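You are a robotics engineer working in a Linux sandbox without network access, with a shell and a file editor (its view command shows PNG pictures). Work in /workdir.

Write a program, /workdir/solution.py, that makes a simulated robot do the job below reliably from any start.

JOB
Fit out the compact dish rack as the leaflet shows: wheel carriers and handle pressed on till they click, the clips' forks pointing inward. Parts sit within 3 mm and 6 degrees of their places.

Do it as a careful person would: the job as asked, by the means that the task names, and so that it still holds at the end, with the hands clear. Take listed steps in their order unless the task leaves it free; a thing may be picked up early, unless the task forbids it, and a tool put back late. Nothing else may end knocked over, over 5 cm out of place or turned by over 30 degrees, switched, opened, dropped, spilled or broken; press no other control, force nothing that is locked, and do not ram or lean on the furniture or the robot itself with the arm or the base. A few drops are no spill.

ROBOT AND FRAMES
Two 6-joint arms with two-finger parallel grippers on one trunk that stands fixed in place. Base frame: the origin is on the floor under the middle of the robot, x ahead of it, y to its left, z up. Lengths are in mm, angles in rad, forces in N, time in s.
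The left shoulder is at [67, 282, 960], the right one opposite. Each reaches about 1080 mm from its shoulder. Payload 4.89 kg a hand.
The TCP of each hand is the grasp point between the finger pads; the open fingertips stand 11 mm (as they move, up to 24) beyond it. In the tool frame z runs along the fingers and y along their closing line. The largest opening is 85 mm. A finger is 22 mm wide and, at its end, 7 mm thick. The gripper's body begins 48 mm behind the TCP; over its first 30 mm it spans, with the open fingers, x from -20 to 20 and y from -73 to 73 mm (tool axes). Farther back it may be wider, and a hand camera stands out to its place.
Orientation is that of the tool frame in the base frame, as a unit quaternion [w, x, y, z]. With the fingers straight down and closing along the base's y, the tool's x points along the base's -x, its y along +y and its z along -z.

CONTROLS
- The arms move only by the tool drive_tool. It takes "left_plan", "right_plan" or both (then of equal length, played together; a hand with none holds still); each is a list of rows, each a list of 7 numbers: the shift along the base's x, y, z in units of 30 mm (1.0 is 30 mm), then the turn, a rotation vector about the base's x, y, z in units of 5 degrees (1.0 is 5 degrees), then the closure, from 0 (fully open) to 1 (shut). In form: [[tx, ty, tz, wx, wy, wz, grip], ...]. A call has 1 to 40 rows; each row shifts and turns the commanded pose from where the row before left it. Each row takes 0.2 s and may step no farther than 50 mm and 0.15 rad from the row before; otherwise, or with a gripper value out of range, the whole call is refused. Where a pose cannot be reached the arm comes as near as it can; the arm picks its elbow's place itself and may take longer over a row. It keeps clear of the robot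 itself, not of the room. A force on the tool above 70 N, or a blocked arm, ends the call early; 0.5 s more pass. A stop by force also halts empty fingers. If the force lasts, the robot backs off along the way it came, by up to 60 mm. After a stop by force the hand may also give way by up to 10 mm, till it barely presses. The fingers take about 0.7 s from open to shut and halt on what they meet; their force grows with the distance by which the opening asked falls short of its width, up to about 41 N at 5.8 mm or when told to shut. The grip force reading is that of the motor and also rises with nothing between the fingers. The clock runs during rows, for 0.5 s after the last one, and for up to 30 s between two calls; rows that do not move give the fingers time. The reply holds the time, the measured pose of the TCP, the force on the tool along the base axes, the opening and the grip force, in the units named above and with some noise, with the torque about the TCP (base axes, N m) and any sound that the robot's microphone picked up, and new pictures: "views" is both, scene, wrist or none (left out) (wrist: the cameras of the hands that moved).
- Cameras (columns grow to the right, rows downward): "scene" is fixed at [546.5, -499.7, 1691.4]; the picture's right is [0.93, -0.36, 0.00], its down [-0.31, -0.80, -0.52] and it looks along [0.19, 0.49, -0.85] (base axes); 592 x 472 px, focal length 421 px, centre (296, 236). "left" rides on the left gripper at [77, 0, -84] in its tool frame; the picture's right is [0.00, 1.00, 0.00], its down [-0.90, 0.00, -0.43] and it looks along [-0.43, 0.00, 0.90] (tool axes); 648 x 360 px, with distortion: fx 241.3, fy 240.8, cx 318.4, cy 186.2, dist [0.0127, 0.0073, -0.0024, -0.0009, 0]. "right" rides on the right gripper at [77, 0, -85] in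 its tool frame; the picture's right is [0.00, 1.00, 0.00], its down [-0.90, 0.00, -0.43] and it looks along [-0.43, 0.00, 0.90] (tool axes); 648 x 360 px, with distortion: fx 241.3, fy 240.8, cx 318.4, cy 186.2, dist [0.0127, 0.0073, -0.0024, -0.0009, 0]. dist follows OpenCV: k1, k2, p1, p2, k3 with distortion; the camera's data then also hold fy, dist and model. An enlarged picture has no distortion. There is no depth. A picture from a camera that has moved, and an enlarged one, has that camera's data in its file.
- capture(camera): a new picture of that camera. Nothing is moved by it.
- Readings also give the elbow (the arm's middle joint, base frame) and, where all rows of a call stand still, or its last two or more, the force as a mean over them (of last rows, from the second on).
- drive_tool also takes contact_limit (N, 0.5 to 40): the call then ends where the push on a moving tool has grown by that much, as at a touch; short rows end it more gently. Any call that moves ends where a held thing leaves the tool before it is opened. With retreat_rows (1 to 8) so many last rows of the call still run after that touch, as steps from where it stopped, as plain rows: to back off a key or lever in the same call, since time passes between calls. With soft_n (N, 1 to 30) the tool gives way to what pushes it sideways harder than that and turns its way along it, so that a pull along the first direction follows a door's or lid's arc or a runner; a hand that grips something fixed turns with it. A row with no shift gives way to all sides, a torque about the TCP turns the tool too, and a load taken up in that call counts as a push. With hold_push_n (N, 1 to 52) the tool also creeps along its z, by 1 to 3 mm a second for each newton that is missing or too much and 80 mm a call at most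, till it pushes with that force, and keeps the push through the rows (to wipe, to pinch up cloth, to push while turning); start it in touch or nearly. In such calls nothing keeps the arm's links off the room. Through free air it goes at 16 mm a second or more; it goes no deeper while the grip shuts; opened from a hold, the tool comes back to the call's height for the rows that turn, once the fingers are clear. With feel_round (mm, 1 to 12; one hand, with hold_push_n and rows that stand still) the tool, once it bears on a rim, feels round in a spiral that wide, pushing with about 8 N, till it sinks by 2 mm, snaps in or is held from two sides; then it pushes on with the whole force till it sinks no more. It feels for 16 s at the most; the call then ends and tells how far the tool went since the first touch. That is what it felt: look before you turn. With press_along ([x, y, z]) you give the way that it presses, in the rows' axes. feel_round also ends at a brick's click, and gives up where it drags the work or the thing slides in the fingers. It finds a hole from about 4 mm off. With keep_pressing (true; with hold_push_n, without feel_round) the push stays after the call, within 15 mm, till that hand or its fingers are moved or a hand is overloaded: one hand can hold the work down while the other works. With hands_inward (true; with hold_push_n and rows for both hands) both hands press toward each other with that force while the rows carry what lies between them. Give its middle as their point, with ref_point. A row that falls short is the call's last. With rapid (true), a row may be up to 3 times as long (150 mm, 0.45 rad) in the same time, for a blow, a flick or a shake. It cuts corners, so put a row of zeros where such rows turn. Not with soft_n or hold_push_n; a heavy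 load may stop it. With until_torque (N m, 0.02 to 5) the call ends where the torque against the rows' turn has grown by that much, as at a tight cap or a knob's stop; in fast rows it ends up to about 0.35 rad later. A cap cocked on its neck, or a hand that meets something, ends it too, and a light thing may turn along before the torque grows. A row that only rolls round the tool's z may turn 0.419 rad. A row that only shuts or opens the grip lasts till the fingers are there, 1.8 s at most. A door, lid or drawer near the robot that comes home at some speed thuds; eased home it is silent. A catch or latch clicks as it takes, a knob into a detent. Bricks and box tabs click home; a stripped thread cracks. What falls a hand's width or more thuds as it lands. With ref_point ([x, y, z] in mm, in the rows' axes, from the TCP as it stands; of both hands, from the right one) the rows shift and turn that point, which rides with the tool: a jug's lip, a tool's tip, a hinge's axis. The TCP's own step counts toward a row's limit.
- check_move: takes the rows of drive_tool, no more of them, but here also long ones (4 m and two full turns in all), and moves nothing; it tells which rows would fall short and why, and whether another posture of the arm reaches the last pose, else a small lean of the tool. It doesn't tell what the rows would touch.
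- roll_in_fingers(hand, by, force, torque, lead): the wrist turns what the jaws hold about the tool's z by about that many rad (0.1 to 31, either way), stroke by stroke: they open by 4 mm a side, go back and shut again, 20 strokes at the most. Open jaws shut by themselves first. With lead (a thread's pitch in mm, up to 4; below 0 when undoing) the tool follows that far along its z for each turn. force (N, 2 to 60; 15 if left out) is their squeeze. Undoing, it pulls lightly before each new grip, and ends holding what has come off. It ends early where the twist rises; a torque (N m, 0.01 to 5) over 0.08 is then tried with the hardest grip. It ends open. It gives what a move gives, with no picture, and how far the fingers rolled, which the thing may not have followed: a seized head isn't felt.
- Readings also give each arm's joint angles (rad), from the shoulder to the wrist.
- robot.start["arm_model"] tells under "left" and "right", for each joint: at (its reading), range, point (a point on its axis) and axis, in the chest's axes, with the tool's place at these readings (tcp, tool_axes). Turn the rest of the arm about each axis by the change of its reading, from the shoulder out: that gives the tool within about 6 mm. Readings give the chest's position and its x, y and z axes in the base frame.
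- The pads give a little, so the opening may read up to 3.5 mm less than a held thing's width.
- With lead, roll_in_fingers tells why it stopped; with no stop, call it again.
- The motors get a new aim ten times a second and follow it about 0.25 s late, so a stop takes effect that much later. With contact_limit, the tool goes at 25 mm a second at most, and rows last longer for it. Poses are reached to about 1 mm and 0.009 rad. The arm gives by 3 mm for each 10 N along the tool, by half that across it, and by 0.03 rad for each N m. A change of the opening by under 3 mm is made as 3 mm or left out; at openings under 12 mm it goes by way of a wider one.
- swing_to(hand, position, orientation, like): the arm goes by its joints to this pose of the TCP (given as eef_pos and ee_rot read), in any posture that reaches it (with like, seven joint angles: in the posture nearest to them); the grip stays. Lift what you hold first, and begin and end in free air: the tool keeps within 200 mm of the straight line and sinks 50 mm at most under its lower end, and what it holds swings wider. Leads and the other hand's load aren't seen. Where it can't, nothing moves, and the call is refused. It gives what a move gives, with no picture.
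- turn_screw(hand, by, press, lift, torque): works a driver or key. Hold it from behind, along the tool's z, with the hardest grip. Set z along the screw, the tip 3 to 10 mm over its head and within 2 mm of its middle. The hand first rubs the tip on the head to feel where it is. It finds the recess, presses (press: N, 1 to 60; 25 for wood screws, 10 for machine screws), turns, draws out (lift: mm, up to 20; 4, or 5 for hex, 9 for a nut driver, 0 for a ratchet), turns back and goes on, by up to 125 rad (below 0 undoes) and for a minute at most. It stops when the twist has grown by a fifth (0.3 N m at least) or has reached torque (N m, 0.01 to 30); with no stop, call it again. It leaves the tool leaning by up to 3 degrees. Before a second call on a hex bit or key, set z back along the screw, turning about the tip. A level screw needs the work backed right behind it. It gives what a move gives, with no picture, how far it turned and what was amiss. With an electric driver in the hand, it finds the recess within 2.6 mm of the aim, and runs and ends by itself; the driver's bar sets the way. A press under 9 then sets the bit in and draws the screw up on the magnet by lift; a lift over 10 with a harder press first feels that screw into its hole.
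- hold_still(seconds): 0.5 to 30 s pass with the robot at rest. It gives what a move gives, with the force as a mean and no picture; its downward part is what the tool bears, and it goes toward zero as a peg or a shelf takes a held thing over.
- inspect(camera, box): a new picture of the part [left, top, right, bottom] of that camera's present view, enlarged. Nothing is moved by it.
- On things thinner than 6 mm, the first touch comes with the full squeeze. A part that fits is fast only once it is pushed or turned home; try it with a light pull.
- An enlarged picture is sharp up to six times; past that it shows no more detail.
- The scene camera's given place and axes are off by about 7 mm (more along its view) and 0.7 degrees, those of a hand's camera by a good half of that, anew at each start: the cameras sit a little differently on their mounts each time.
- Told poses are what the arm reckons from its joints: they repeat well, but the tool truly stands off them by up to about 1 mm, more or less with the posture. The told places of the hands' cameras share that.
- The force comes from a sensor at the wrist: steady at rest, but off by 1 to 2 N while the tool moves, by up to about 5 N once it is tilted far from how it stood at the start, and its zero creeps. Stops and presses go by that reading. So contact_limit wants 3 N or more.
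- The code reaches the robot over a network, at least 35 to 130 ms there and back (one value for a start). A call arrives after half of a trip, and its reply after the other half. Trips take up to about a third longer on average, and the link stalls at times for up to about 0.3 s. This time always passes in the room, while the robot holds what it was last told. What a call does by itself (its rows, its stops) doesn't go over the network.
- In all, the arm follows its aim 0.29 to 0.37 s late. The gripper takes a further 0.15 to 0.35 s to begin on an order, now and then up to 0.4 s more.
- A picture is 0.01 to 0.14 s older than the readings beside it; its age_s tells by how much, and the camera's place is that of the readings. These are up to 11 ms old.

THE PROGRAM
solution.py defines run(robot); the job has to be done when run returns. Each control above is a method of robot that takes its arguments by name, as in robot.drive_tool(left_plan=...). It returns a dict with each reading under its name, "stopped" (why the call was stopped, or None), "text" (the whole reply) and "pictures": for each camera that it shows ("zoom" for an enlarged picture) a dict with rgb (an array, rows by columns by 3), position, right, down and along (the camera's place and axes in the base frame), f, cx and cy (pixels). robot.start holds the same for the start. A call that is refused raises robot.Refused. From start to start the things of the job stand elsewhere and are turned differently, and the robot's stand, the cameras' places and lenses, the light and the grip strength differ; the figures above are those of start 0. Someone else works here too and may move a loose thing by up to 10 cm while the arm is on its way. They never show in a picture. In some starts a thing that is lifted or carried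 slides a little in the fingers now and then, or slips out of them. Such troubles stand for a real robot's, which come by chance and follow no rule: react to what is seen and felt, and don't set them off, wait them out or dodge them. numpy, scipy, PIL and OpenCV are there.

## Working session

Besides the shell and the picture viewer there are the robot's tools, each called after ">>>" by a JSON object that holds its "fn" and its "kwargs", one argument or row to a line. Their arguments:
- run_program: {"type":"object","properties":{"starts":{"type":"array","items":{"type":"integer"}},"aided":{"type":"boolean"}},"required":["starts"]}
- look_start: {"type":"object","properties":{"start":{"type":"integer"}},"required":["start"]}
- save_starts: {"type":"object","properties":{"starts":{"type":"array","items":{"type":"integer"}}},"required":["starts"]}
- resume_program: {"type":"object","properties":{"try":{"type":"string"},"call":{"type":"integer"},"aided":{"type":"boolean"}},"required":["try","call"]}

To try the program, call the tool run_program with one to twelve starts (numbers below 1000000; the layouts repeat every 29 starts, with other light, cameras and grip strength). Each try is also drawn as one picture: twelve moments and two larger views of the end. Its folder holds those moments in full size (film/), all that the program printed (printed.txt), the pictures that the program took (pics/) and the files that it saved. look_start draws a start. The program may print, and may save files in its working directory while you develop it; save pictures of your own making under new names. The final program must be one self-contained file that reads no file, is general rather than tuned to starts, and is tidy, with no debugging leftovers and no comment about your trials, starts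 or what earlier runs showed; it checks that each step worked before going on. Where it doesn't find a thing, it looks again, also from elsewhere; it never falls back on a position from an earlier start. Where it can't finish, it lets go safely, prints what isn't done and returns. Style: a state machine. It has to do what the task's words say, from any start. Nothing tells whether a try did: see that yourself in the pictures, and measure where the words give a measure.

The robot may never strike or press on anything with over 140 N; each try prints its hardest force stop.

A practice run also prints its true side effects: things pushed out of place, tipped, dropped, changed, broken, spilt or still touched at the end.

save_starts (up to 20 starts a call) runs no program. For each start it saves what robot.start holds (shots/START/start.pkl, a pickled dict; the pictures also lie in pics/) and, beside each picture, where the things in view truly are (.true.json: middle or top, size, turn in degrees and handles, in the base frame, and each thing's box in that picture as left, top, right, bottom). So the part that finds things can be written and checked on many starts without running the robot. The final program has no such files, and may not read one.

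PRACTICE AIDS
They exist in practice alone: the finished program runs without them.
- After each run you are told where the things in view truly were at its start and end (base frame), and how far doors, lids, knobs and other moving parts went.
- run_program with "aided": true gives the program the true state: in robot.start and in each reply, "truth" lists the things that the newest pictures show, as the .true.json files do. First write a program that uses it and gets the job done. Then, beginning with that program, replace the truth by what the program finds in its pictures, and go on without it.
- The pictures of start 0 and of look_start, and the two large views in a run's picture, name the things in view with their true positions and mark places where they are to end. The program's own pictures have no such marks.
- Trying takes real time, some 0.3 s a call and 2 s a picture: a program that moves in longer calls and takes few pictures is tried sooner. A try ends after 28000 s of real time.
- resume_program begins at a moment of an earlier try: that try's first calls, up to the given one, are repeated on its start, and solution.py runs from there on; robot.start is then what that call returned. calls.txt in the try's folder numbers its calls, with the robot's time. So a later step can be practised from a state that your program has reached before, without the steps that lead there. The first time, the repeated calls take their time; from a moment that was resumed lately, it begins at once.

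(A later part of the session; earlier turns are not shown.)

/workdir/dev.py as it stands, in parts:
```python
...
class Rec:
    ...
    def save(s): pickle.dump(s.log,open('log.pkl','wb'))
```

>>> {"fn": "run_program", "kwargs": {
  "starts": [117,118,119,120,121,122,123,124,125,126,127,128]
}}

```text
start 117: the program ran to its end; ended at 1130 s after 516 calls; force stops 0; side effects: none; picture: runs/029_start117/film.png
truly, at the start (base frame, mm): tine row middle [746.0, 308.0, 772.0], turned 0.0 degrees; tine row middle [803.0, 349.0, 772.0], turned -4.0 degrees; tine row middle [864.0, 324.0, 772.0], turned -1.0 degrees; tine row middle [909.0, 304.0, 772.0], turned 0.0 degrees; tine row middle [1048.0, 313.0, 772.0], turned -136.0 degrees; narrow cutlery basket middle [917.0, -392.0, 777.0], turned -85.0 degrees; basket divider middle [918.0, -239.0, 791.0], turned 4.0 degrees; basket divider middle [920.0, -279.0, 791.0], turned 4.0 degrees; basket divider middle [923.0, -316.0, 791.0], turned 4.0 degrees; stem glass clip middle [671.0, -358.0, 749.0], turned -161.0 degrees; stem glass clip middle [725.0, -427.0, 749.0], turned -111.0 degrees; wheel carrier middle [671.0, -237.0, 750.0], turned 176.0 degrees; wheel carrier middle [748.0, -292.0, 763.0], turned 17.0 degrees; wheel carrier middle [801.0, -268.0, 763.0], turned -5.0 degrees; wheel carrier middle [851.0, -263.0, 763.0], turned 0.0 degrees; rack handle middle [708.0, 284.0, 754.0], turned -90.0 degrees
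truly, at the end (base frame, mm): tine row middle [824.0, 35.0, 800.0], turned 90.0 degrees; tine row middle [824.0, -5.0, 800.0], turned -90.0 degrees; tine row middle [825.0, 76.0, 800.0], turned 90.0 degrees; tine row middle [824.0, -45.0, 800.0], turned 90.0 degrees; tine row middle [825.0, 116.0, 800.0], turned -90.0 degrees; narrow cutlery basket middle [824.0, -117.0, 805.0], turned -90.0 degrees; basket divider middle [824.0, -117.0, 818.0], turned -90.0 degrees; basket divider middle [777.0, -116.0, 818.0], turned -90.0 degrees; basket divider middle [871.0, -117.0, 818.0], turned 90.0 degrees; stem glass clip middle [922.0, 15.0, 853.0], turned -90.0 degrees; stem glass clip middle [922.0, 95.0, 853.0], turned -90.0 degrees; wheel carrier middle [760.0, 175.0, 779.0], turned -90.0 degrees; wheel carrier middle [888.0, -187.0, 779.0], turned 89.0 degrees; wheel carrier middle [760.0, -187.0, 779.0], turned -90.0 degrees; wheel carrier middle [888.0, 175.0, 779.0], turned 90.0 degrees; rack handle middle [706.0, -6.0, 856.0], turned -90.0 degrees
Trouble: the tine row slipped out
The rack is fitted out.

start 118: the program ran to its end; ended at 1237 s after 525 calls; force stops 0; side effects: none; picture: runs/029_start118/film.png
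truly, at the start (base frame, mm): tine row middle [656.0, 382.0, 772.0], turned 1.0 degrees; tine row middle [721.0, 359.0, 772.0], turned 1.0 degrees; tine row middle [801.0, 348.0, 772.0], turned -2.0 degrees; tine row middle [860.0, 344.0, 772.0], turned 7.0 degrees; tine row middle [1022.0, 392.0, 772.0], turned 118.0 degrees; narrow cutlery basket middle [927.0, -372.0, 777.0], turned -107.0 degrees; basket divider middle [867.0, -188.0, 791.0], turned 6.0 degrees; basket divider middle [871.0, -228.0, 791.0], turned 6.0 degrees; basket divider middle [874.0, -265.0, 791.0], turned 6.0 degrees; stem glass clip middle [666.0, -324.0, 749.0], turned -84.0 degrees; stem glass clip middle [997.0, -246.0, 749.0], turned -118.0 degrees; wheel carrier middle [627.0, -222.0, 750.0], turned 35.0 degrees; wheel carrier middle [744.0, -245.0, 763.0], turned -4.0 degrees; wheel carrier middle [759.0, -374.0, 750.0], turned -59.0 degrees; wheel carrier middle [964.0, 19.0, 750.0], turned 29.0 degrees; rack handle middle [601.0, 254.0, 749.0], turned 86.0 degrees
truly, at the end (base frame, mm): tine row middle [775.0, 46.0, 800.0], turned 90.0 degrees; tine row middle [775.0, 6.0, 800.0], turned 90.0 degrees; tine row middle [775.0, 86.0, 800.0], turned 90.0 degrees; tine row middle [775.0, 126.0, 800.0], turned 90.0 degrees; tine row middle [776.0, 166.0, 800.0], turned 90.0 degrees; narrow cutlery basket middle [775.0, -66.0, 805.0], turned -90.0 degrees; basket divider middle [822.0, -67.0, 818.0], turned 90.0 degrees; basket divider middle [775.0, -67.0, 818.0], turned -90.0 degrees; basket divider middle [728.0, -66.0, 818.0], turned -90.0 degrees; stem glass clip middle [874.0, 146.0, 853.0], turned -90.0 degrees; stem glass clip middle [874.0, 66.0, 853.0], turned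 -90.0 degrees; wheel carrier middle [712.0, 226.0, 779.0], turned -90.0 degrees; wheel carrier middle [711.0, -136.0, 779.0], turned -90.0 degrees; wheel carrier middle [840.0, 225.0, 779.0], turned -90.0 degrees; wheel carrier middle [839.0, -137.0, 779.0], turned -90.0 degrees; rack handle middle [658.0, 45.0, 856.0], turned 90.0 degrees
The rack is fitted out.

start 119: the program ran to its end; ended at 1185 s after 514 calls; force stops 0; side effects: none; picture: runs/029_start119/film.png
truly, at the start (base frame, mm): tine row middle [697.0, 457.0, 772.0], turned 1.0 degrees; tine row middle [759.0, 460.0, 772.0], turned -2.0 degrees; tine row middle [812.0, 470.0, 772.0], turned -6.0 degrees; tine row middle [865.0, 453.0, 772.0], turned 2.0 degrees; tine row middle [993.0, 405.0, 772.0], turned -88.0 degrees; narrow cutlery basket middle [842.0, -268.0, 777.0], turned -93.0 degrees; basket divider middle [885.0, -92.0, 791.0], turned 0.0 degrees; basket divider middle [885.0, -132.0, 791.0], turned 0.0 degrees; basket divider middle [885.0, -169.0, 791.0], turned 0.0 degrees; stem glass clip middle [649.0, -206.0, 749.0], turned -90.0 degrees; stem glass clip middle [689.0, -278.0, 749.0], turned 178.0 degrees; wheel carrier middle [632.0, -123.0, 750.0], turned 135.0 degrees; wheel carrier middle [975.0, -134.0, 750.0], turned 13.0 degrees; wheel carrier middle [737.0, -146.0, 763.0], turned 13.0 degrees; wheel carrier middle [802.0, -126.0, 763.0], turned -5.0 degrees; rack handle middle [627.0, 484.0, 749.0], turned -68.0 degrees
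truly, at the end (base frame, mm): tine row middle [775.0, 186.0, 800.0], turned 90.0 degrees; tine row middle [776.0, 226.0, 800.0], turned 89.0 degrees; tine row middle [775.0, 146.0, 800.0], turned -90.0 degrees; tine row middle [775.0, 106.0, 800.0], turned 90.0 degrees; tine row middle [776.0, 266.0, 800.0], turned -91.0 degrees; narrow cutlery basket middle [775.0, 35.0, 805.0], turned -91.0 degrees; basket divider middle [822.0, 35.0, 818.0], turned 89.0 degrees; basket divider middle [728.0, 36.0, 818.0], turned 89.0 degrees; basket divider middle [775.0, 35.0, 818.0], turned 89.0 degrees; stem glass clip middle [873.0, 165.0, 853.0], turned -90.0 degrees; stem glass clip middle [874.0, 246.0, 853.0], turned -90.0 degrees; wheel carrier middle [713.0, 326.0, 779.0], turned -90.0 degrees; wheel carrier middle [841.0, 325.0, 779.0], turned -91.0 degrees; wheel carrier middle [710.0, -36.0, 779.0], turned 90.0 degrees; wheel carrier middle [838.0, -37.0, 779.0], turned -91.0 degrees; rack handle middle [657.0, 145.0, 856.0], turned -90.0 degrees
Trouble: the tine row slipped out
The rack is fitted out.

start 120: the program ran to its end; ended at 1419 s after 635 calls; force stops 0; side effects: none; picture: runs/029_start120/film.png
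truly, at the start (base frame, mm): tine row middle [687.0, 392.0, 772.0], turned -16.0 degrees; tine row middle [767.0, 356.0, 772.0], turned 1.0 degrees; tine row middle [818.0, 366.0, 772.0], turned 2.0 degrees; tine row middle [865.0, 353.0, 772.0], turned 2.0 degrees; tine row middle [947.0, 286.0, 772.0], turned -177.0 degrees; narrow cutlery basket middle [871.0, -379.0, 777.0], turned -88.0 degrees; basket divider middle [883.0, -205.0, 791.0], turned -3.0 degrees; basket divider middle [881.0, -245.0, 791.0], turned -3.0 degrees; basket divider middle [880.0, -281.0, 791.0], turned -3.0 degrees; stem glass clip middle [635.0, -322.0, 749.0], turned -75.0 degrees; stem glass clip middle [715.0, -329.0, 749.0], turned -105.0 degrees; wheel carrier middle [670.0, -218.0, 763.0], turned -6.0 degrees; wheel carrier middle [680.0, -425.0, 750.0], turned -90.0 degrees; wheel carrier middle [771.0, -252.0, 750.0], turned -64.0 degrees; wheel carrier middle [601.0, -219.0, 750.0], turned 171.0 degrees; rack handle middle [604.0, 392.0, 749.0], turned -84.0 degrees
truly, at the end (base frame, mm): tine row middle [775.0, 85.0, 800.0], turned -90.0 degrees; tine row middle [775.0, 5.0, 800.0], turned 90.0 degrees; tine row middle [775.0, 45.0, 800.0], turned 90.0 degrees; tine row middle [775.0, 125.0, 800.0], turned 90.0 degrees; tine row middle [775.0, 165.0, 800.0], turned -90.0 degrees; narrow cutlery basket middle [776.0, -67.0, 805.0], turned -90.0 degrees; basket divider middle [823.0, -67.0, 818.0], turned -90.0 degrees; basket divider middle [776.0, -67.0, 818.0], turned -90.0 degrees; basket divider middle [729.0, -67.0, 818.0], turned -90.0 degrees; stem glass clip middle [873.0, 146.0, 853.0], turned -90.0 degrees; stem glass clip middle [873.0, 65.0, 853.0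], turned -90.0 degrees; wheel carrier middle [711.0, 225.0, 780.0], turned -90.0 degrees; wheel carrier middle [839.0, -137.0, 780.0], turned -90.0 degrees; wheel carrier middle [711.0, -137.0, 779.0], turned -90.0 degrees; wheel carrier middle [839.0, 225.0, 779.0], turned -91.0 degrees; rack handle middle [657.0, 44.0, 856.0], turned 90.0 degrees
Trouble: the tine row slipped out
The rack is fitted out.

start 121: the program ran to its end; ended at 1203 s after 496 calls; force stops 0; side effects: none; picture: runs/029_start121/film.png
truly, at the start (base frame, mm): tine row middle [700.0, 433.0, 772.0], turned -2.0 degrees; tine row middle [761.0, 393.0, 772.0], turned -2.0 degrees; tine row middle [835.0, 415.0, 772.0], turned -4.0 degrees; tine row middle [951.0, 275.0, 772.0], turned -169.0 degrees; tine row middle [1069.0, 439.0, 772.0], turned -118.0 degrees; narrow cutlery basket middle [880.0, -326.0, 777.0], turned -87.0 degrees; basket divider middle [934.0, -139.0, 791.0], turned -4.0 degrees; basket divider middle [931.0, -179.0, 791.0], turned -4.0 degrees; basket divider middle [928.0, -216.0, 791.0], turned -4.0 degrees; stem glass clip middle [635.0, -178.0, 749.0], turned -1.0 degrees; stem glass clip middle [713.0, -327.0, 749.0], turned -107.0 degrees; wheel carrier middle [696.0, -217.0, 763.0], turned -15.0 degrees; wheel carrier middle [965.0, -16.0, 750.0], turned 47.0 degrees; wheel carrier middle [758.0, -179.0, 763.0], turned -9.0 degrees; wheel carrier middle [845.0, -188.0, 763.0], turned -28.0 degrees; rack handle middle [645.0, 362.0, 749.0], turned -92.0 degrees
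truly, at the end (base frame, mm): tine row middle [774.0, 55.0, 800.0], turned 90.0 degrees; tine row middle [774.0, 136.0, 800.0], turned 90.0 degrees; tine row middle [775.0, 95.0, 800.0], turned 90.0 degrees; tine row middle [774.0, 176.0, 800.0], turned -90.0 degrees; tine row middle [775.0, 215.0, 800.0], turned -90.0 degrees; narrow cutlery basket middle [775.0, -16.0, 805.0], turned -90.0 degrees; basket divider middle [822.0, -17.0, 818.0], turned 90.0 degrees; basket divider middle [727.0, -15.0, 818.0], turned -90.0 degrees; basket divider middle [774.0, -17.0, 818.0], turned 90.0 degrees; stem glass clip middle [873.0, 196.0, 853.0], turned -91.0 degrees; stem glass clip middle [873.0, 115.0, 853.0], turned -90.0 degrees; wheel carrier middle [711.0, 275.0, 779.0], turned -90.0 degrees; wheel carrier middle [839.0, 275.0, 779.0], turned -90.0 degrees; wheel carrier middle [838.0, -87.0, 779.0], turned -90.0 degrees; wheel carrier middle [710.0, -87.0, 780.0], turned -90.0 degrees; rack handle middle [657.0, 94.0, 856.0], turned 90.0 degrees
The rack is fitted out.

start 122: the program ran to its end; ended at 1064 s after 460 calls; force stops 0; side effects: none; picture: runs/029_start122/film.png
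truly, at the start (base frame, mm): tine row middle [709.0, 360.0, 772.0], turned 0.0 degrees; tine row middle [753.0, 353.0, 772.0], turned -1.0 degrees; tine row middle [801.0, 385.0, 772.0], turned -1.0 degrees; tine row middle [986.0, 332.0, 772.0], turned 4.0 degrees; tine row middle [873.0, 371.0, 772.0], turned 4.0 degrees; narrow cutlery basket middle [904.0, -373.0, 777.0], turned -104.0 degrees; basket divider middle [877.0, -192.0, 791.0], turned -3.0 degrees; basket divider middle [875.0, -232.0, 791.0], turned -3.0 degrees; basket divider middle [873.0, -269.0, 791.0], turned -3.0 degrees; stem glass clip middle [795.0, -252.0, 749.0], turned 170.0 degrees; stem glass clip middle [614.0, -386.0, 749.0], turned -28.0 degrees; wheel carrier middle [638.0, -288.0, 750.0], turned 136.0 degrees; wheel carrier middle [714.0, -245.0, 763.0], turned -5.0 degrees; wheel carrier middle [754.0, -217.0, 763.0], turned 0.0 degrees; wheel carrier middle [991.0, -122.0, 750.0], turned -24.0 degrees; rack handle middle [639.0, 325.0, 749.0], turned -83.0 degrees
truly, at the end (base frame, mm): tine row middle [775.0, 126.0, 800.0], turned 90.0 degrees; tine row middle [775.0, 86.0, 800.0], turned 90.0 degrees; tine row middle [775.0, 6.0, 800.0], turned 90.0 degrees; tine row middle [776.0, 166.0, 800.0], turned 90.0 degrees; tine row middle [775.0, 46.0, 800.0], turned 90.0 degrees; narrow cutlery basket middle [776.0, -67.0, 805.0], turned -90.0 degrees; basket divider middle [824.0, -67.0, 818.0], turned -90.0 degrees; basket divider middle [729.0, -66.0, 818.0], turned -90.0 degrees; basket divider middle [776.0, -67.0, 818.0], turned -90.0 degrees; stem glass clip middle [873.0, 66.0, 853.0], turned -90.0 degrees; stem glass clip middle [873.0, 147.0, 853.0], turned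 -90.0 degrees; wheel carrier middle [711.0, 225.0, 779.0], turned -90.0 degrees; wheel carrier middle [839.0, -137.0, 780.0], turned -90.0 degrees; wheel carrier middle [711.0, -137.0, 779.0], turned 90.0 degrees; wheel carrier middle [839.0, 225.0, 779.0], turned -90.0 degrees; rack handle middle [657.0, 44.0, 856.0], turned 90.0 degrees
The rack is fitted out.

start 123: the program ran to its end; ended at 1075 s after 469 calls; force stops 0; side effects: none; picture: runs/029_start123/film.png
truly, at the start (base frame, mm): tine row middle [700.0, 321.0, 772.0], turned -1.0 degrees; tine row middle [746.0, 303.0, 772.0], turned -3.0 degrees; tine row middle [965.0, 122.0, 772.0], turned -1.0 degrees; tine row middle [864.0, 312.0, 772.0], turned 168.0 degrees; tine row middle [993.0, 312.0, 772.0], turned 41.0 degrees; narrow cutlery basket middle [883.0, -400.0, 777.0], turned 97.0 degrees; basket divider middle [873.0, -234.0, 791.0], turned -1.0 degrees; basket divider middle [872.0, -274.0, 791.0], turned -1.0 degrees; basket divider middle [872.0, -311.0, 791.0], turned -1.0 degrees; stem glass clip middle [649.0, -310.0, 749.0], turned -24.0 degrees; stem glass clip middle [677.0, -410.0, 749.0], turned 135.0 degrees; wheel carrier middle [959.0, -185.0, 750.0], turned -169.0 degrees; wheel carrier middle [609.0, -179.0, 750.0], turned -178.0 degrees; wheel carrier middle [737.0, -300.0, 763.0], turned -17.0 degrees; wheel carrier middle [799.0, -263.0, 763.0], turned 2.0 degrees; rack handle middle [644.0, 313.0, 749.0], turned -76.0 degrees
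truly, at the end (base frame, mm): tine row middle [774.0, -44.0, 800.0], turned 90.0 degrees; tine row middle [775.0, -4.0, 800.0], turned 90.0 degrees; tine row middle [775.0, 116.0, 800.0], turned 90.0 degrees; tine row middle [775.0, 35.0, 800.0], turned 90.0 degrees; tine row middle [776.0, 76.0, 800.0], turned 90.0 degrees; narrow cutlery basket middle [775.0, -117.0, 805.0], turned 90.0 degrees; basket divider middle [823.0, -118.0, 818.0], turned -90.0 degrees; basket divider middle [776.0, -118.0, 818.0], turned -90.0 degrees; basket divider middle [729.0, -116.0, 818.0], turned -90.0 degrees; stem glass clip middle [873.0, 96.0, 853.0], turned -90.0 degrees; stem glass clip middle [873.0, 15.0, 853.0], turned -90.0 degrees; wheel carrier middle [838.0, -187.0, 779.0], turned -91.0 degrees; wheel carrier middle [840.0, 175.0, 779.0], turned -90.0 degrees; wheel carrier middle [710.0, -187.0, 779.0], turned -90.0 degrees; wheel carrier middle [712.0, 175.0, 780.0], turned 89.0 degrees; rack handle middle [657.0, -6.0, 856.0], turned -90.0 degrees
The rack is fitted out.

start 124: the program ran to its end; ended at 1105 s after 487 calls; force stops 0; side effects: none; picture: runs/029_start124/film.png
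truly, at the start (base frame, mm): tine row middle [691.0, 291.0, 772.0], turned 3.0 degrees; tine row middle [740.0, 271.0, 772.0], turned -1.0 degrees; tine row middle [840.0, 275.0, 772.0], turned 3.0 degrees; tine row middle [964.0, 52.0, 772.0], turned 168.0 degrees; tine row middle [1029.0, 274.0, 772.0], turned 121.0 degrees; narrow cutlery basket middle [937.0, -471.0, 777.0], turned -95.0 degrees; basket divider middle [930.0, -293.0, 791.0], turned -8.0 degrees; basket divider middle [925.0, -333.0, 791.0], turned -8.0 degrees; basket divider middle [919.0, -369.0, 791.0], turned -8.0 degrees; stem glass clip middle [784.0, -328.0, 749.0], turned -168.0 degrees; stem glass clip middle [749.0, -428.0, 749.0], turned 30.0 degrees; wheel carrier middle [640.0, -352.0, 763.0], turned 4.0 degrees; wheel carrier middle [708.0, -329.0, 763.0], turned -12.0 degrees; wheel carrier middle [655.0, -477.0, 750.0], turned -93.0 degrees; wheel carrier middle [845.0, -340.0, 763.0], turned 6.0 degrees; rack handle middle [631.0, 221.0, 749.0], turned 101.0 degrees
truly, at the end (base frame, mm): tine row middle [774.0, -94.0, 800.0], turned 90.0 degrees; tine row middle [775.0, -54.0, 800.0], turned 90.0 degrees; tine row middle [775.0, -14.0, 800.0], turned 89.0 degrees; tine row middle [775.0, 66.0, 800.0], turned 89.0 degrees; tine row middle [775.0, 26.0, 800.0], turned 90.0 degrees; narrow cutlery basket middle [774.0, -166.0, 805.0], turned -91.0 degrees; basket divider middle [821.0, -166.0, 818.0], turned -91.0 degrees; basket divider middle [774.0, -166.0, 818.0], turned 89.0 degrees; basket divider middle [727.0, -165.0, 818.0], turned -91.0 degrees; stem glass clip middle [873.0, 46.0, 853.0], turned -89.0 degrees; stem glass clip middle [873.0, -34.0, 853.0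], turned -90.0 degrees; wheel carrier middle [712.0, 126.0, 779.0], turned 90.0 degrees; wheel carrier middle [838.0, -237.0, 779.0], turned -89.0 degrees; wheel carrier middle [840.0, 125.0, 779.0], turned -91.0 degrees; wheel carrier middle [710.0, -236.0, 779.0], turned 90.0 degrees; rack handle middle [657.0, -55.0, 856.0], turned 90.0 degrees
Trouble: the basket isn't where it was seen
Trouble: the divider slipped out
The rack is fitted out.

start 125: the program ran to its end; ended at 1128 s after 520 calls; force stops 0; side effects: none; picture: runs/029_start125/film.png
truly, at the start (base frame, mm): tine row middle [699.0, 268.0, 772.0], turned -5.0 degrees; tine row middle [752.0, 248.0, 772.0], turned 3.0 degrees; tine row middle [810.0, 274.0, 772.0], turned 0.0 degrees; tine row middle [884.0, 251.0, 772.0], turned 0.0 degrees; tine row middle [1057.0, 323.0, 772.0], turned 156.0 degrees; narrow cutlery basket middle [913.0, -464.0, 777.0], turned -90.0 degrees; basket divider middle [960.0, -308.0, 791.0], turned -6.0 degrees; basket divider middle [956.0, -348.0, 791.0], turned -6.0 degrees; basket divider middle [952.0, -385.0, 791.0], turned -6.0 degrees; stem glass clip middle [658.0, -456.0, 749.0], turned -58.0 degrees; stem glass clip middle [615.0, -216.0, 749.0], turned 160.0 degrees; wheel carrier middle [642.0, -318.0, 763.0], turned 12.0 degrees; wheel carrier middle [750.0, -454.0, 750.0], turned -164.0 degrees; wheel carrier middle [740.0, -315.0, 750.0], turned 18.0 degrees; wheel carrier middle [937.0, -180.0, 750.0], turned 6.0 degrees; rack handle middle [623.0, 237.0, 754.0], turned -81.0 degrees
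truly, at the end (base frame, mm): tine row middle [776.0, -95.0, 800.0], turned -90.0 degrees; tine row middle [776.0, -15.0, 800.0], turned 90.0 degrees; tine row middle [776.0, 25.0, 800.0], turned 90.0 degrees; tine row middle [776.0, -55.0, 800.0], turned 90.0 degrees; tine row middle [776.0, 65.0, 800.0], turned -90.0 degrees; narrow cutlery basket middle [775.0, -165.0, 805.0], turned -90.0 degrees; basket divider middle [822.0, -165.0, 818.0], turned 90.0 degrees; basket divider middle [775.0, -165.0, 818.0], turned 90.0 degrees; basket divider middle [728.0, -164.0, 818.0], turned 90.0 degrees; stem glass clip middle [874.0, -34.0, 853.0], turned -90.0 degrees; stem glass clip middle [874.0, 45.0, 853.0], turned -90.0 degrees; wheel carrier middle [712.0, 125.0, 779.0], turned 90.0 degrees; wheel carrier middle [840.0, -237.0, 779.0], turned -90.0 degrees; wheel carrier middle [712.0, -237.0, 779.0], turned -90.0 degrees; wheel carrier middle [840.0, 125.0, 780.0], turned -90.0 degrees; rack handle middle [658.0, -56.0, 856.0], turned -90.0 degrees
Trouble: the handle isn't where it was seen
The rack is fitted out.

start 126: the program ran to its end; ended at 990 s after 427 calls; force stops 0; side effects: none; picture: runs/029_start126/film.png
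truly, at the start (base frame, mm): tine row middle [704.0, 308.0, 772.0], turned 2.0 degrees; tine row middle [761.0, 307.0, 772.0], turned -3.0 degrees; tine row middle [862.0, 315.0, 772.0], turned 4.0 degrees; tine row middle [1039.0, 366.0, 772.0], turned -11.0 degrees; tine row middle [945.0, 212.0, 772.0], turned -1.0 degrees; narrow cutlery basket middle [898.0, -425.0, 777.0], turned -95.0 degrees; basket divider middle [878.0, -241.0, 791.0], turned -2.0 degrees; basket divider middle [877.0, -281.0, 791.0], turned -2.0 degrees; basket divider middle [876.0, -318.0, 791.0], turned -2.0 degrees; stem glass clip middle [727.0, -361.0, 749.0], turned -65.0 degrees; stem glass clip middle [645.0, -415.0, 749.0], turned -32.0 degrees; wheel carrier middle [618.0, -168.0, 763.0], turned 7.0 degrees; wheel carrier middle [636.0, -289.0, 763.0], turned -16.0 degrees; wheel carrier middle [791.0, -315.0, 763.0], turned -5.0 degrees; wheel carrier middle [988.0, -241.0, 750.0], turned 178.0 degrees; rack handle middle [638.0, 336.0, 754.0], turned -95.0 degrees
truly, at the end (base frame, mm): tine row middle [774.0, -3.0, 800.0], turned 89.0 degrees; tine row middle [774.0, -44.0, 800.0], turned 90.0 degrees; tine row middle [774.0, 36.0, 800.0], turned 89.0 degrees; tine row middle [775.0, 116.0, 800.0], turned 90.0 degrees; tine row middle [775.0, 76.0, 800.0], turned 89.0 degrees; narrow cutlery basket middle [774.0, -116.0, 805.0], turned -90.0 degrees; basket divider middle [821.0, -117.0, 818.0], turned -90.0 degrees; basket divider middle [727.0, -115.0, 818.0], turned -91.0 degrees; basket divider middle [774.0, -117.0, 818.0], turned -91.0 degrees; stem glass clip middle [873.0, 16.0, 853.0], turned -90.0 degrees; stem glass clip middle [873.0, 96.0, 853.0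], turned -90.0 degrees; wheel carrier middle [840.0, 175.0, 779.0], turned 89.0 degrees; wheel carrier middle [712.0, 176.0, 780.0], turned -90.0 degrees; wheel carrier middle [709.0, -186.0, 779.0], turned -90.0 degrees; wheel carrier middle [837.0, -187.0, 780.0], turned -90.0 degrees; rack handle middle [657.0, -5.0, 856.0], turned 90.0 degrees
The rack is fitted out.

start 127: the program ran to its end; ended at 949 s after 443 calls; force stops 0; side effects: none; picture: runs/029_start127/film.png
truly, at the start (base frame, mm): tine row middle [687.0, 323.0, 772.0], turned 1.0 degrees; tine row middle [753.0, 333.0, 772.0], turned -3.0 degrees; tine row middle [867.0, 335.0, 772.0], turned 160.0 degrees; tine row middle [1040.0, 276.0, 772.0], turned 114.0 degrees; tine row middle [963.0, 117.0, 772.0], turned -161.0 degrees; narrow cutlery basket middle [882.0, -415.0, 777.0], turned -88.0 degrees; basket divider middle [934.0, -249.0, 791.0], turned -2.0 degrees; basket divider middle [933.0, -289.0, 791.0], turned -2.0 degrees; basket divider middle [932.0, -326.0, 791.0], turned -2.0 degrees; stem glass clip middle [632.0, -190.0, 749.0], turned 96.0 degrees; stem glass clip middle [717.0, -408.0, 749.0], turned 38.0 degrees; wheel carrier middle [677.0, -271.0, 763.0], turned -9.0 degrees; wheel carrier middle [637.0, -400.0, 750.0], turned -3.0 degrees; wheel carrier middle [743.0, -268.0, 750.0], turned -176.0 degrees; wheel carrier middle [814.0, -310.0, 763.0], turned 8.0 degrees; rack handle middle [635.0, 288.0, 754.0], turned -80.0 degrees
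truly, at the end (base frame, mm): tine row middle [775.0, -3.0, 800.0], turned 90.0 degrees; tine row middle [775.0, -44.0, 800.0], turned 90.0 degrees; tine row middle [775.0, 36.0, 800.0], turned 90.0 degrees; tine row middle [776.0, 117.0, 800.0], turned 90.0 degrees; tine row middle [775.0, 76.0, 800.0], turned -90.0 degrees; narrow cutlery basket middle [775.0, -115.0, 805.0], turned -90.0 degrees; basket divider middle [728.0, -114.0, 818.0], turned -90.0 degrees; basket divider middle [822.0, -115.0, 818.0], turned -91.0 degrees; basket divider middle [775.0, -115.0, 818.0], turned -91.0 degrees; stem glass clip middle [874.0, 96.0, 853.0], turned -90.0 degrees; stem glass clip middle [873.0, 16.0, 853.0], turned -90.0 degrees; wheel carrier middle [839.0, -186.0, 779.0], turned -90.0 degrees; wheel carrier middle [840.0, 176.0, 780.0], turned -90.0 degrees; wheel carrier middle [711.0, -186.0, 779.0], turned -90.0 degrees; wheel carrier middle [712.0, 176.0, 779.0], turned 91.0 degrees; rack handle middle [657.0, -5.0, 856.0], turned -90.0 degrees
The rack is fitted out.

start 128: the program ran to its end; ended at 1637 s after 729 calls; force stops 0; side effects: none; picture: runs/029_start128/film.png
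truly, at the start (base frame, mm): tine row middle [695.0, 383.0, 772.0], turned 2.0 degrees; tine row middle [798.0, 350.0, 772.0], turned 10.0 degrees; tine row middle [1013.0, 338.0, 772.0], turned -45.0 degrees; tine row middle [881.0, 343.0, 772.0], turned 15.0 degrees; tine row middle [978.0, 141.0, 772.0], turned 170.0 degrees; narrow cutlery basket middle [814.0, -359.0, 777.0], turned 93.0 degrees; basket divider middle [874.0, -197.0, 791.0], turned 5.0 degrees; basket divider middle [877.0, -236.0, 791.0], turned 5.0 degrees; basket divider middle [880.0, -273.0, 791.0], turned 5.0 degrees; stem glass clip middle [635.0, -318.0, 749.0], turned -84.0 degrees; stem glass clip middle [649.0, -373.0, 749.0], turned 128.0 degrees; wheel carrier middle [652.0, -226.0, 763.0], turned 0.0 degrees; wheel carrier middle [702.0, -220.0, 763.0], turned 0.0 degrees; wheel carrier middle [769.0, -214.0, 750.0], turned -174.0 degrees; wheel carrier middle [985.0, -212.0, 750.0], turned 171.0 degrees; rack handle middle [636.0, 416.0, 749.0], turned 77.0 degrees
truly, at the end (base frame, mm): tine row middle [775.0, 46.0, 800.0], turned 90.0 degrees; tine row middle [775.0, 5.0, 800.0], turned 90.0 degrees; tine row middle [775.0, 125.0, 800.0], turned 90.0 degrees; tine row middle [775.0, 86.0, 800.0], turned 90.0 degrees; tine row middle [776.0, 166.0, 800.0], turned 90.0 degrees; narrow cutlery basket middle [775.0, -67.0, 805.0], turned 89.0 degrees; basket divider middle [821.0, -68.0, 818.0], turned -91.0 degrees; basket divider middle [727.0, -65.0, 818.0], turned -91.0 degrees; basket divider middle [775.0, -66.0, 818.0], turned -90.0 degrees; stem glass clip middle [873.0, 146.0, 852.0], turned -90.0 degrees; stem glass clip middle [873.0, 65.0, 853.0], turned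 -90.0 degrees; wheel carrier middle [712.0, 225.0, 779.0], turned 90.0 degrees; wheel carrier middle [839.0, -137.0, 779.0], turned 89.0 degrees; wheel carrier middle [711.0, -137.0, 779.0], turned -90.0 degrees; wheel carrier middle [840.0, 225.0, 779.0], turned -90.0 degrees; rack handle middle [657.0, 44.0, 856.0], turned 90.0 degrees
Trouble: the fingers missed the wheel carrier
Trouble: the tine row slipped out
Trouble: the tine row doesn't go onto its seat
Trouble: the tine row slipped out
The rack is fitted out.
```

```bash
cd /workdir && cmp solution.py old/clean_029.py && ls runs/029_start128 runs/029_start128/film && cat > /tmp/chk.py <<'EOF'
import numpy as np
# end middles as told after the run: tines x5, basket, dividers x3, clips x2, carriers x4, handle (x, y, z, turn)
E={117:"824 35 800 90;824 -5 800 -90;825 76 800 90;824 -45 800 90;825 116 800 -90;824 -117 805 -90;824 -117 818 -90;777 -116 818 -90;871 -117 818 90;922 15 853 -90;922 95 853 -90;760 175 779 -90;888 -187 779 89;760 -187 779 -90;888 175 779 90;706 -6 856 -90",
118:"775 46 800 90;775 6 800 90;775 86 800 90;775 126 800 90;776 166 800 90;775 -66 805 -90;822 -67 818 90;775 -67 818 -90;728 -66 818 -90;874 146 853 -90;874 66 853 -90;712 226 779 -90;711 -136 779 -90;840 225 779 -90;839 -137 779 -90;658 45 856 90",
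119:"775 186 800 90;776 226 800 89;775 146 800 -90;775 106 800 90;776 266 800 -91;775 35 805 -91;822 35 818 89;728 36 818 89;775 35 818 89;873 165 853 -90;874 246 853 -90;713 326 779 -90;841 325 779 -91;710 -36 779 90;838 -37 779 -91;657 145 856 -90",
120:"775 85 800 -90;775 5 800 90;775 45 800 90;775 125 800 90;775 165 800 -90;776 -67 805 -90;823 -67 818 -90;776 -67 818 -90;729 -67 818 -90;873 146 853 -90;873 65 853 -90;711 225 780 -90;839 -137 780 -90;711 -137 779 -90;839 225 779 -91;657 44 856 90",
121:"774 55 800 90;774 136 800 90;775 95 800 90;774 176 800 -90;775 215 800 -90;775 -16 805 -90;822 -17 818 90;727 -15 818 -90;774 -17 818 90;873 196 853 -91;873 115 853 -90;711 275 779 -90;839 275 779 -90;838 -87 779 -90;710 -87 780 -90;657 94 856 90",
122:"775 126 800 90;775 86 800 90;775 6 800 90;776 166 800 90;775 46 800 90;776 -67 805 -90;824 -67 818 -90;729 -66 818 -90;776 -67 818 -90;873 66 853 -90;873 147 853 -90;711 225 779 -90;839 -137 780 -90;711 -137 779 90;839 225 779 -90;657 44 856 90",
123:"774 -44 800 90;775 -4 800 90;775 116 800 90;775 35 800 90;776 76 800 90;775 -117 805 90;823 -118 818 -90;776 -118 818 -90;729 -116 818 -90;873 96 853 -90;873 15 853 -90;838 -187 779 -91;840 175 779 -90;710 -187 779 -90;712 175 780 89;657 -6 856 -90",
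124:"774 -94 800 90;775 -54 800 90;775 -14 800 89;775 66 800 89;775 26 800 90;774 -166 805 -91;821 -166 818 -91;774 -166 818 89;727 -165 818 -91;873 46 853 -89;873 -34 853 -90;712 126 779 90;838 -237 779 -89;840 125 779 -91;710 -236 779 90;657 -55 856 90",
125:"776 -95 800 -90;776 -15 800 90;776 25 800 90;776 -55 800 90;776 65 800 -90;775 -165 805 -90;822 -165 818 90;775 -165 818 90;728 -164 818 90;874 -34 853 -90;874 45 853 -90;712 125 779 90;840 -237 779 -90;712 -237 779 -90;840 125 780 -90;658 -56 856 -90",
126:"774 -3 800 89;774 -44 800 90;774 36 800 89;775 116 800 90;775 76 800 89;774 -116 805 -90;821 -117 818 -90;727 -115 818 -91;774 -117 818 -91;873 16 853 -90;873 96 853 -90;840 175 779 89;712 176 780 -90;709 -186 779 -90;837 -187 780 -90;657 -5 856 90",
127:"775 -3 800 90;775 -44 800 90;775 36 800 90;776 117 800 90;775 76 800 -90;775 -115 805 -90;728 -114 818 -90;822 -115 818 -91;775 -115 818 -91;874 96 853 -90;873 16 853 -90;839 -186 779 -90;840 176 780 -90;711 -186 779 -90;712 176 779 91;657 -5 856 -90",
128:"775 46 800 90;775 5 800 90;775 125 800 90;775 86 800 90;776 166 800 90;775 -67 805 89;821 -68 818 -91;727 -65 818 -91;775 -66 818 -90;873 146 852 -90;873 65 853 -90;712 225 779 90;839 -137 779 89;711 -137 779 -90;840 225 779 -90;657 44 856 90"}
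G=[[(0,y,800) for y in(-39,1,41,81,121)],[(0,-111,805)],[(x,-111,818) for x in(-47,0,47)],[(98,21,853),(98,101,853)],[(x,y,779) for x in(-64,64) for y in(-181,181)],[(-118,0,856)]]
for s,t in E.items():
    P=np.array([[float(v) for v in p.split()] for p in t.split(';')]); c=P[11:15,:2].mean(0); c=np.array([round((c[0]-25)/50)*50+25,round((c[1]+5)/50)*50-5,0]); i=0; worst=0
    for g in G:
        d=np.linalg.norm(P[i:i+len(g),None,:3]-c-np.array(g),axis=2); assert len(set(d.argmin(1)))==len(g); worst=max(worst,d.min(1).max()); i+=len(g)
    print(s,'worst %.1f mm'%worst,'worst turn %d deg'%np.abs(np.abs(P[:,3])-90).max(),'clips',P[9:11,3])
EOF
python3 /tmp/chk.py
```

```text
runs/029_start128:
calls.txt
film
film.png
pics
printed.txt
solution.py

runs/029_start128/film:
00_0s.png
01_47s.png
02_113s.png
03_163s.png
04_242s.png
05_378s.png
06_483s.png
07_694s.png
08_953s.png
09_1259s.png
10_1402s.png
11_1637s.png
117 worst 1.4 mm worst turn 1 deg clips [-90. -90.]
118 worst 1.4 mm worst turn 0 deg clips [-90. -90.]
119 worst 2.2 mm worst turn 1 deg clips [-90. -90.]
120 worst 1.4 mm worst turn 1 deg clips [-90. -90.]
121 worst 1.7 mm worst turn 1 deg clips [-91. -90.]
122 worst 2.2 mm worst turn 0 deg clips [-90. -90.]
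123 worst 2.2 mm worst turn 1 deg clips [-90. -90.]
124 worst 1.4 mm worst turn 1 deg clips [-89. -90.]
125 worst 2.0 mm worst turn 0 deg clips [-90. -90.]
126 worst 2.4 mm worst turn 1 deg clips [-90. -90.]
127 worst 2.0 mm worst turn 1 deg clips [-90. -90.]
128 worst 2.2 mm worst turn 1 deg clips [-90. -90.]
```

View /workdir/runs/029_start128/film.png

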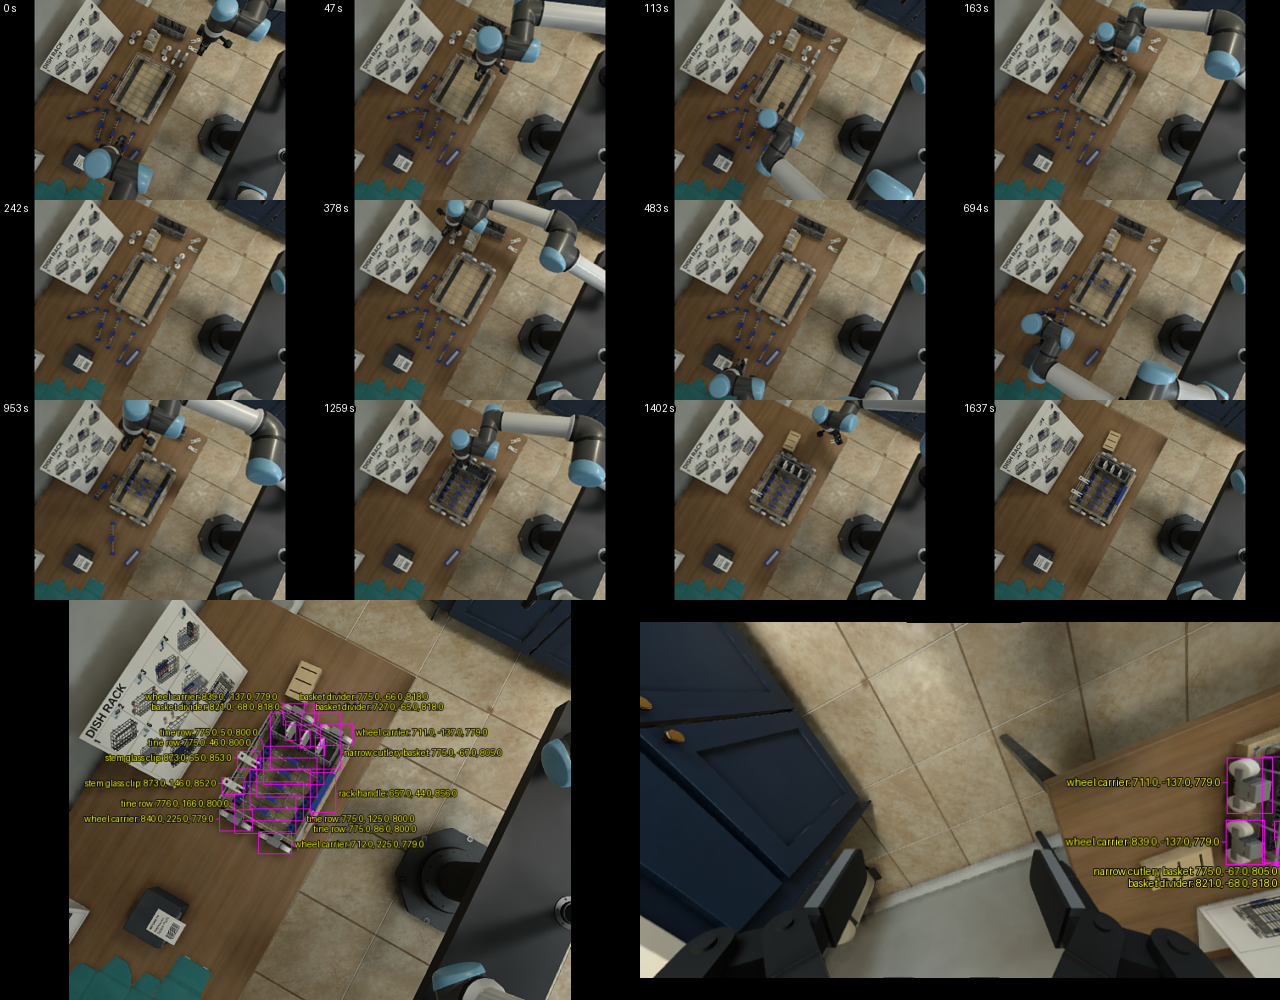

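View /workdir/runs/029_start124/film.png

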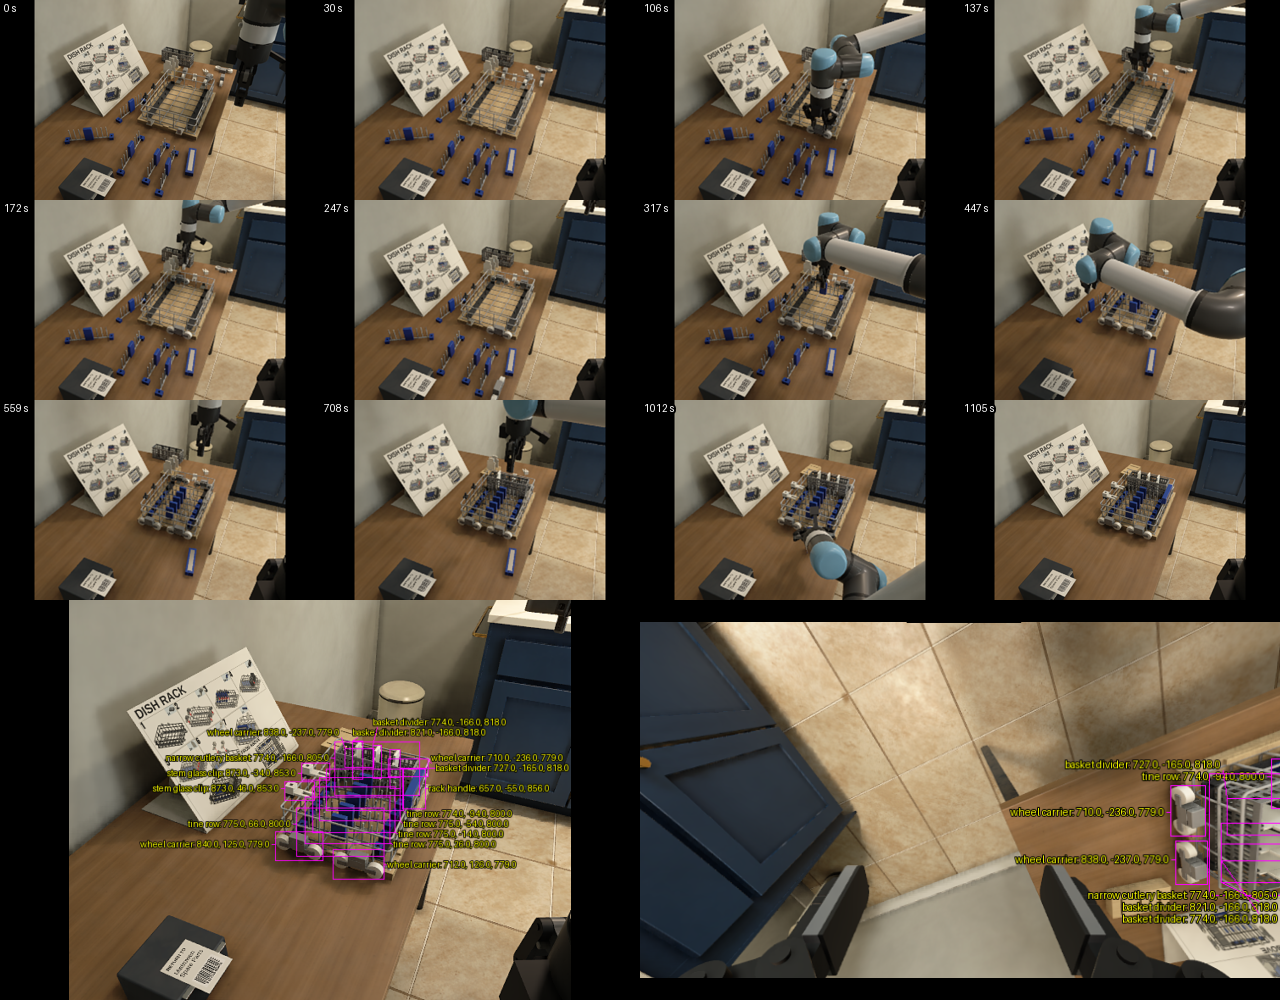

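```bash
cd /workdir && head -5 runs/029_start128/calls.txt | cut -c1-200; for s in $(seq 117 128); do echo "$s snaps-in-record: $(grep -ci 'snap\|click' runs/029_start$s/calls.txt) | $(tr '\n' ';' < runs/029_start$s/printed.txt)"; cmp solution.py runs/029_start$s/solution.py; done; python3 - <<'EOF'
from PIL import Image
import glob
ims=[Image.open(sorted(glob.glob(f'/workdir/runs/029_start{s}/film/*.png'))[-1]).convert('RGB') for s in range(117,129)]
w,h=444,354
W=Image.new('RGB',(w*4,h*3))
for k,i in enumerate(ims): W.paste(i.resize((w,h)),(w*(k%4),h*(k//4)))
W.save('/tmp/ends.png')
EOF
```

```text
1 5.6 s drive_tool
2 7.3 s drive_tool
3 7.4 s inspect
4 7.5 s inspect
5 11.7 s drive_tool
117 snaps-in-record: 0 | Trouble: the tine row slipped out;The rack is fitted out.;
118 snaps-in-record: 0 | The rack is fitted out.;
119 snaps-in-record: 0 | Trouble: the tine row slipped out;The rack is fitted out.;
120 snaps-in-record: 0 | Trouble: the tine row slipped out;The rack is fitted out.;
121 snaps-in-record: 0 | The rack is fitted out.;
122 snaps-in-record: 0 | The rack is fitted out.;
123 snaps-in-record: 0 | The rack is fitted out.;
124 snaps-in-record: 0 | Trouble: the basket isn't where it was seen;Trouble: the divider slipped out;The rack is fitted out.;
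125 snaps-in-record: 0 | Trouble: the handle isn't where it was seen;The rack is fitted out.;
126 snaps-in-record: 0 | The rack is fitted out.;
127 snaps-in-record: 0 | The rack is fitted out.;
128 snaps-in-record: 0 | Trouble: the fingers missed the wheel carrier;Trouble: the tine row slipped out;Trouble: the tine row doesn't go onto its seat;Trouble: the tine row slipped out;The rack is fitted out.;
```

View /tmp/ends.png

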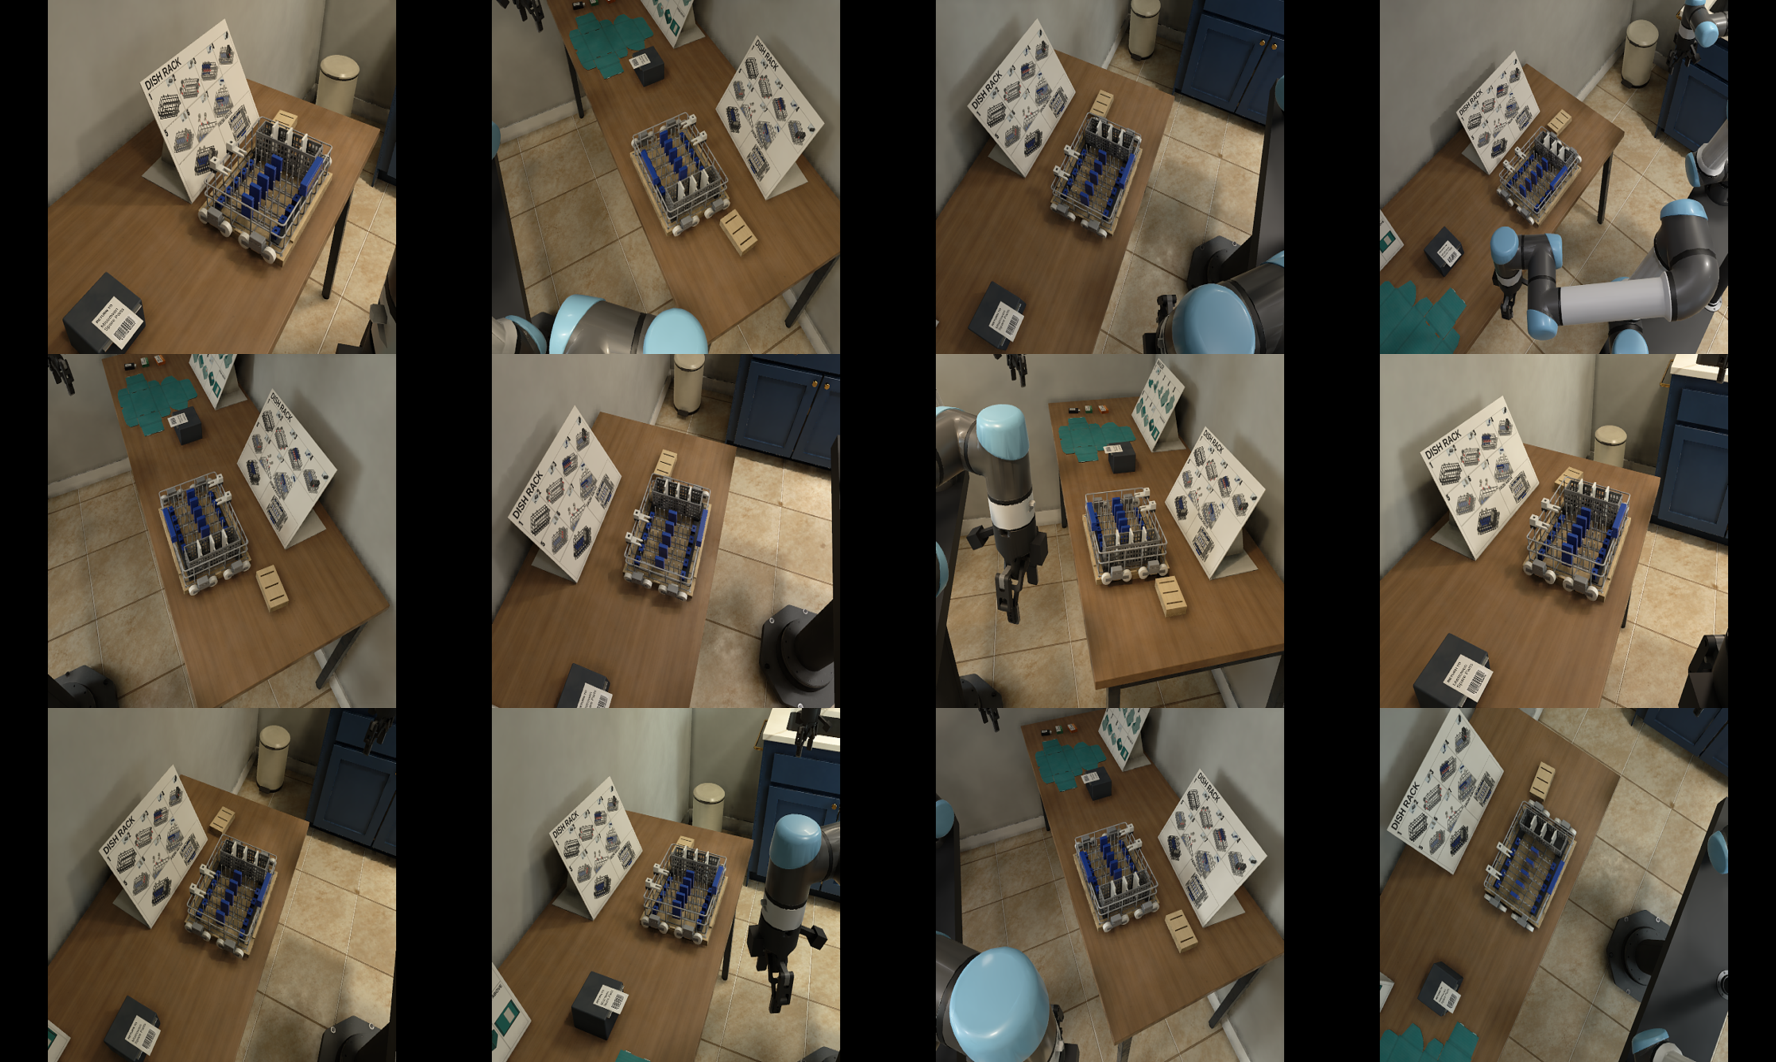

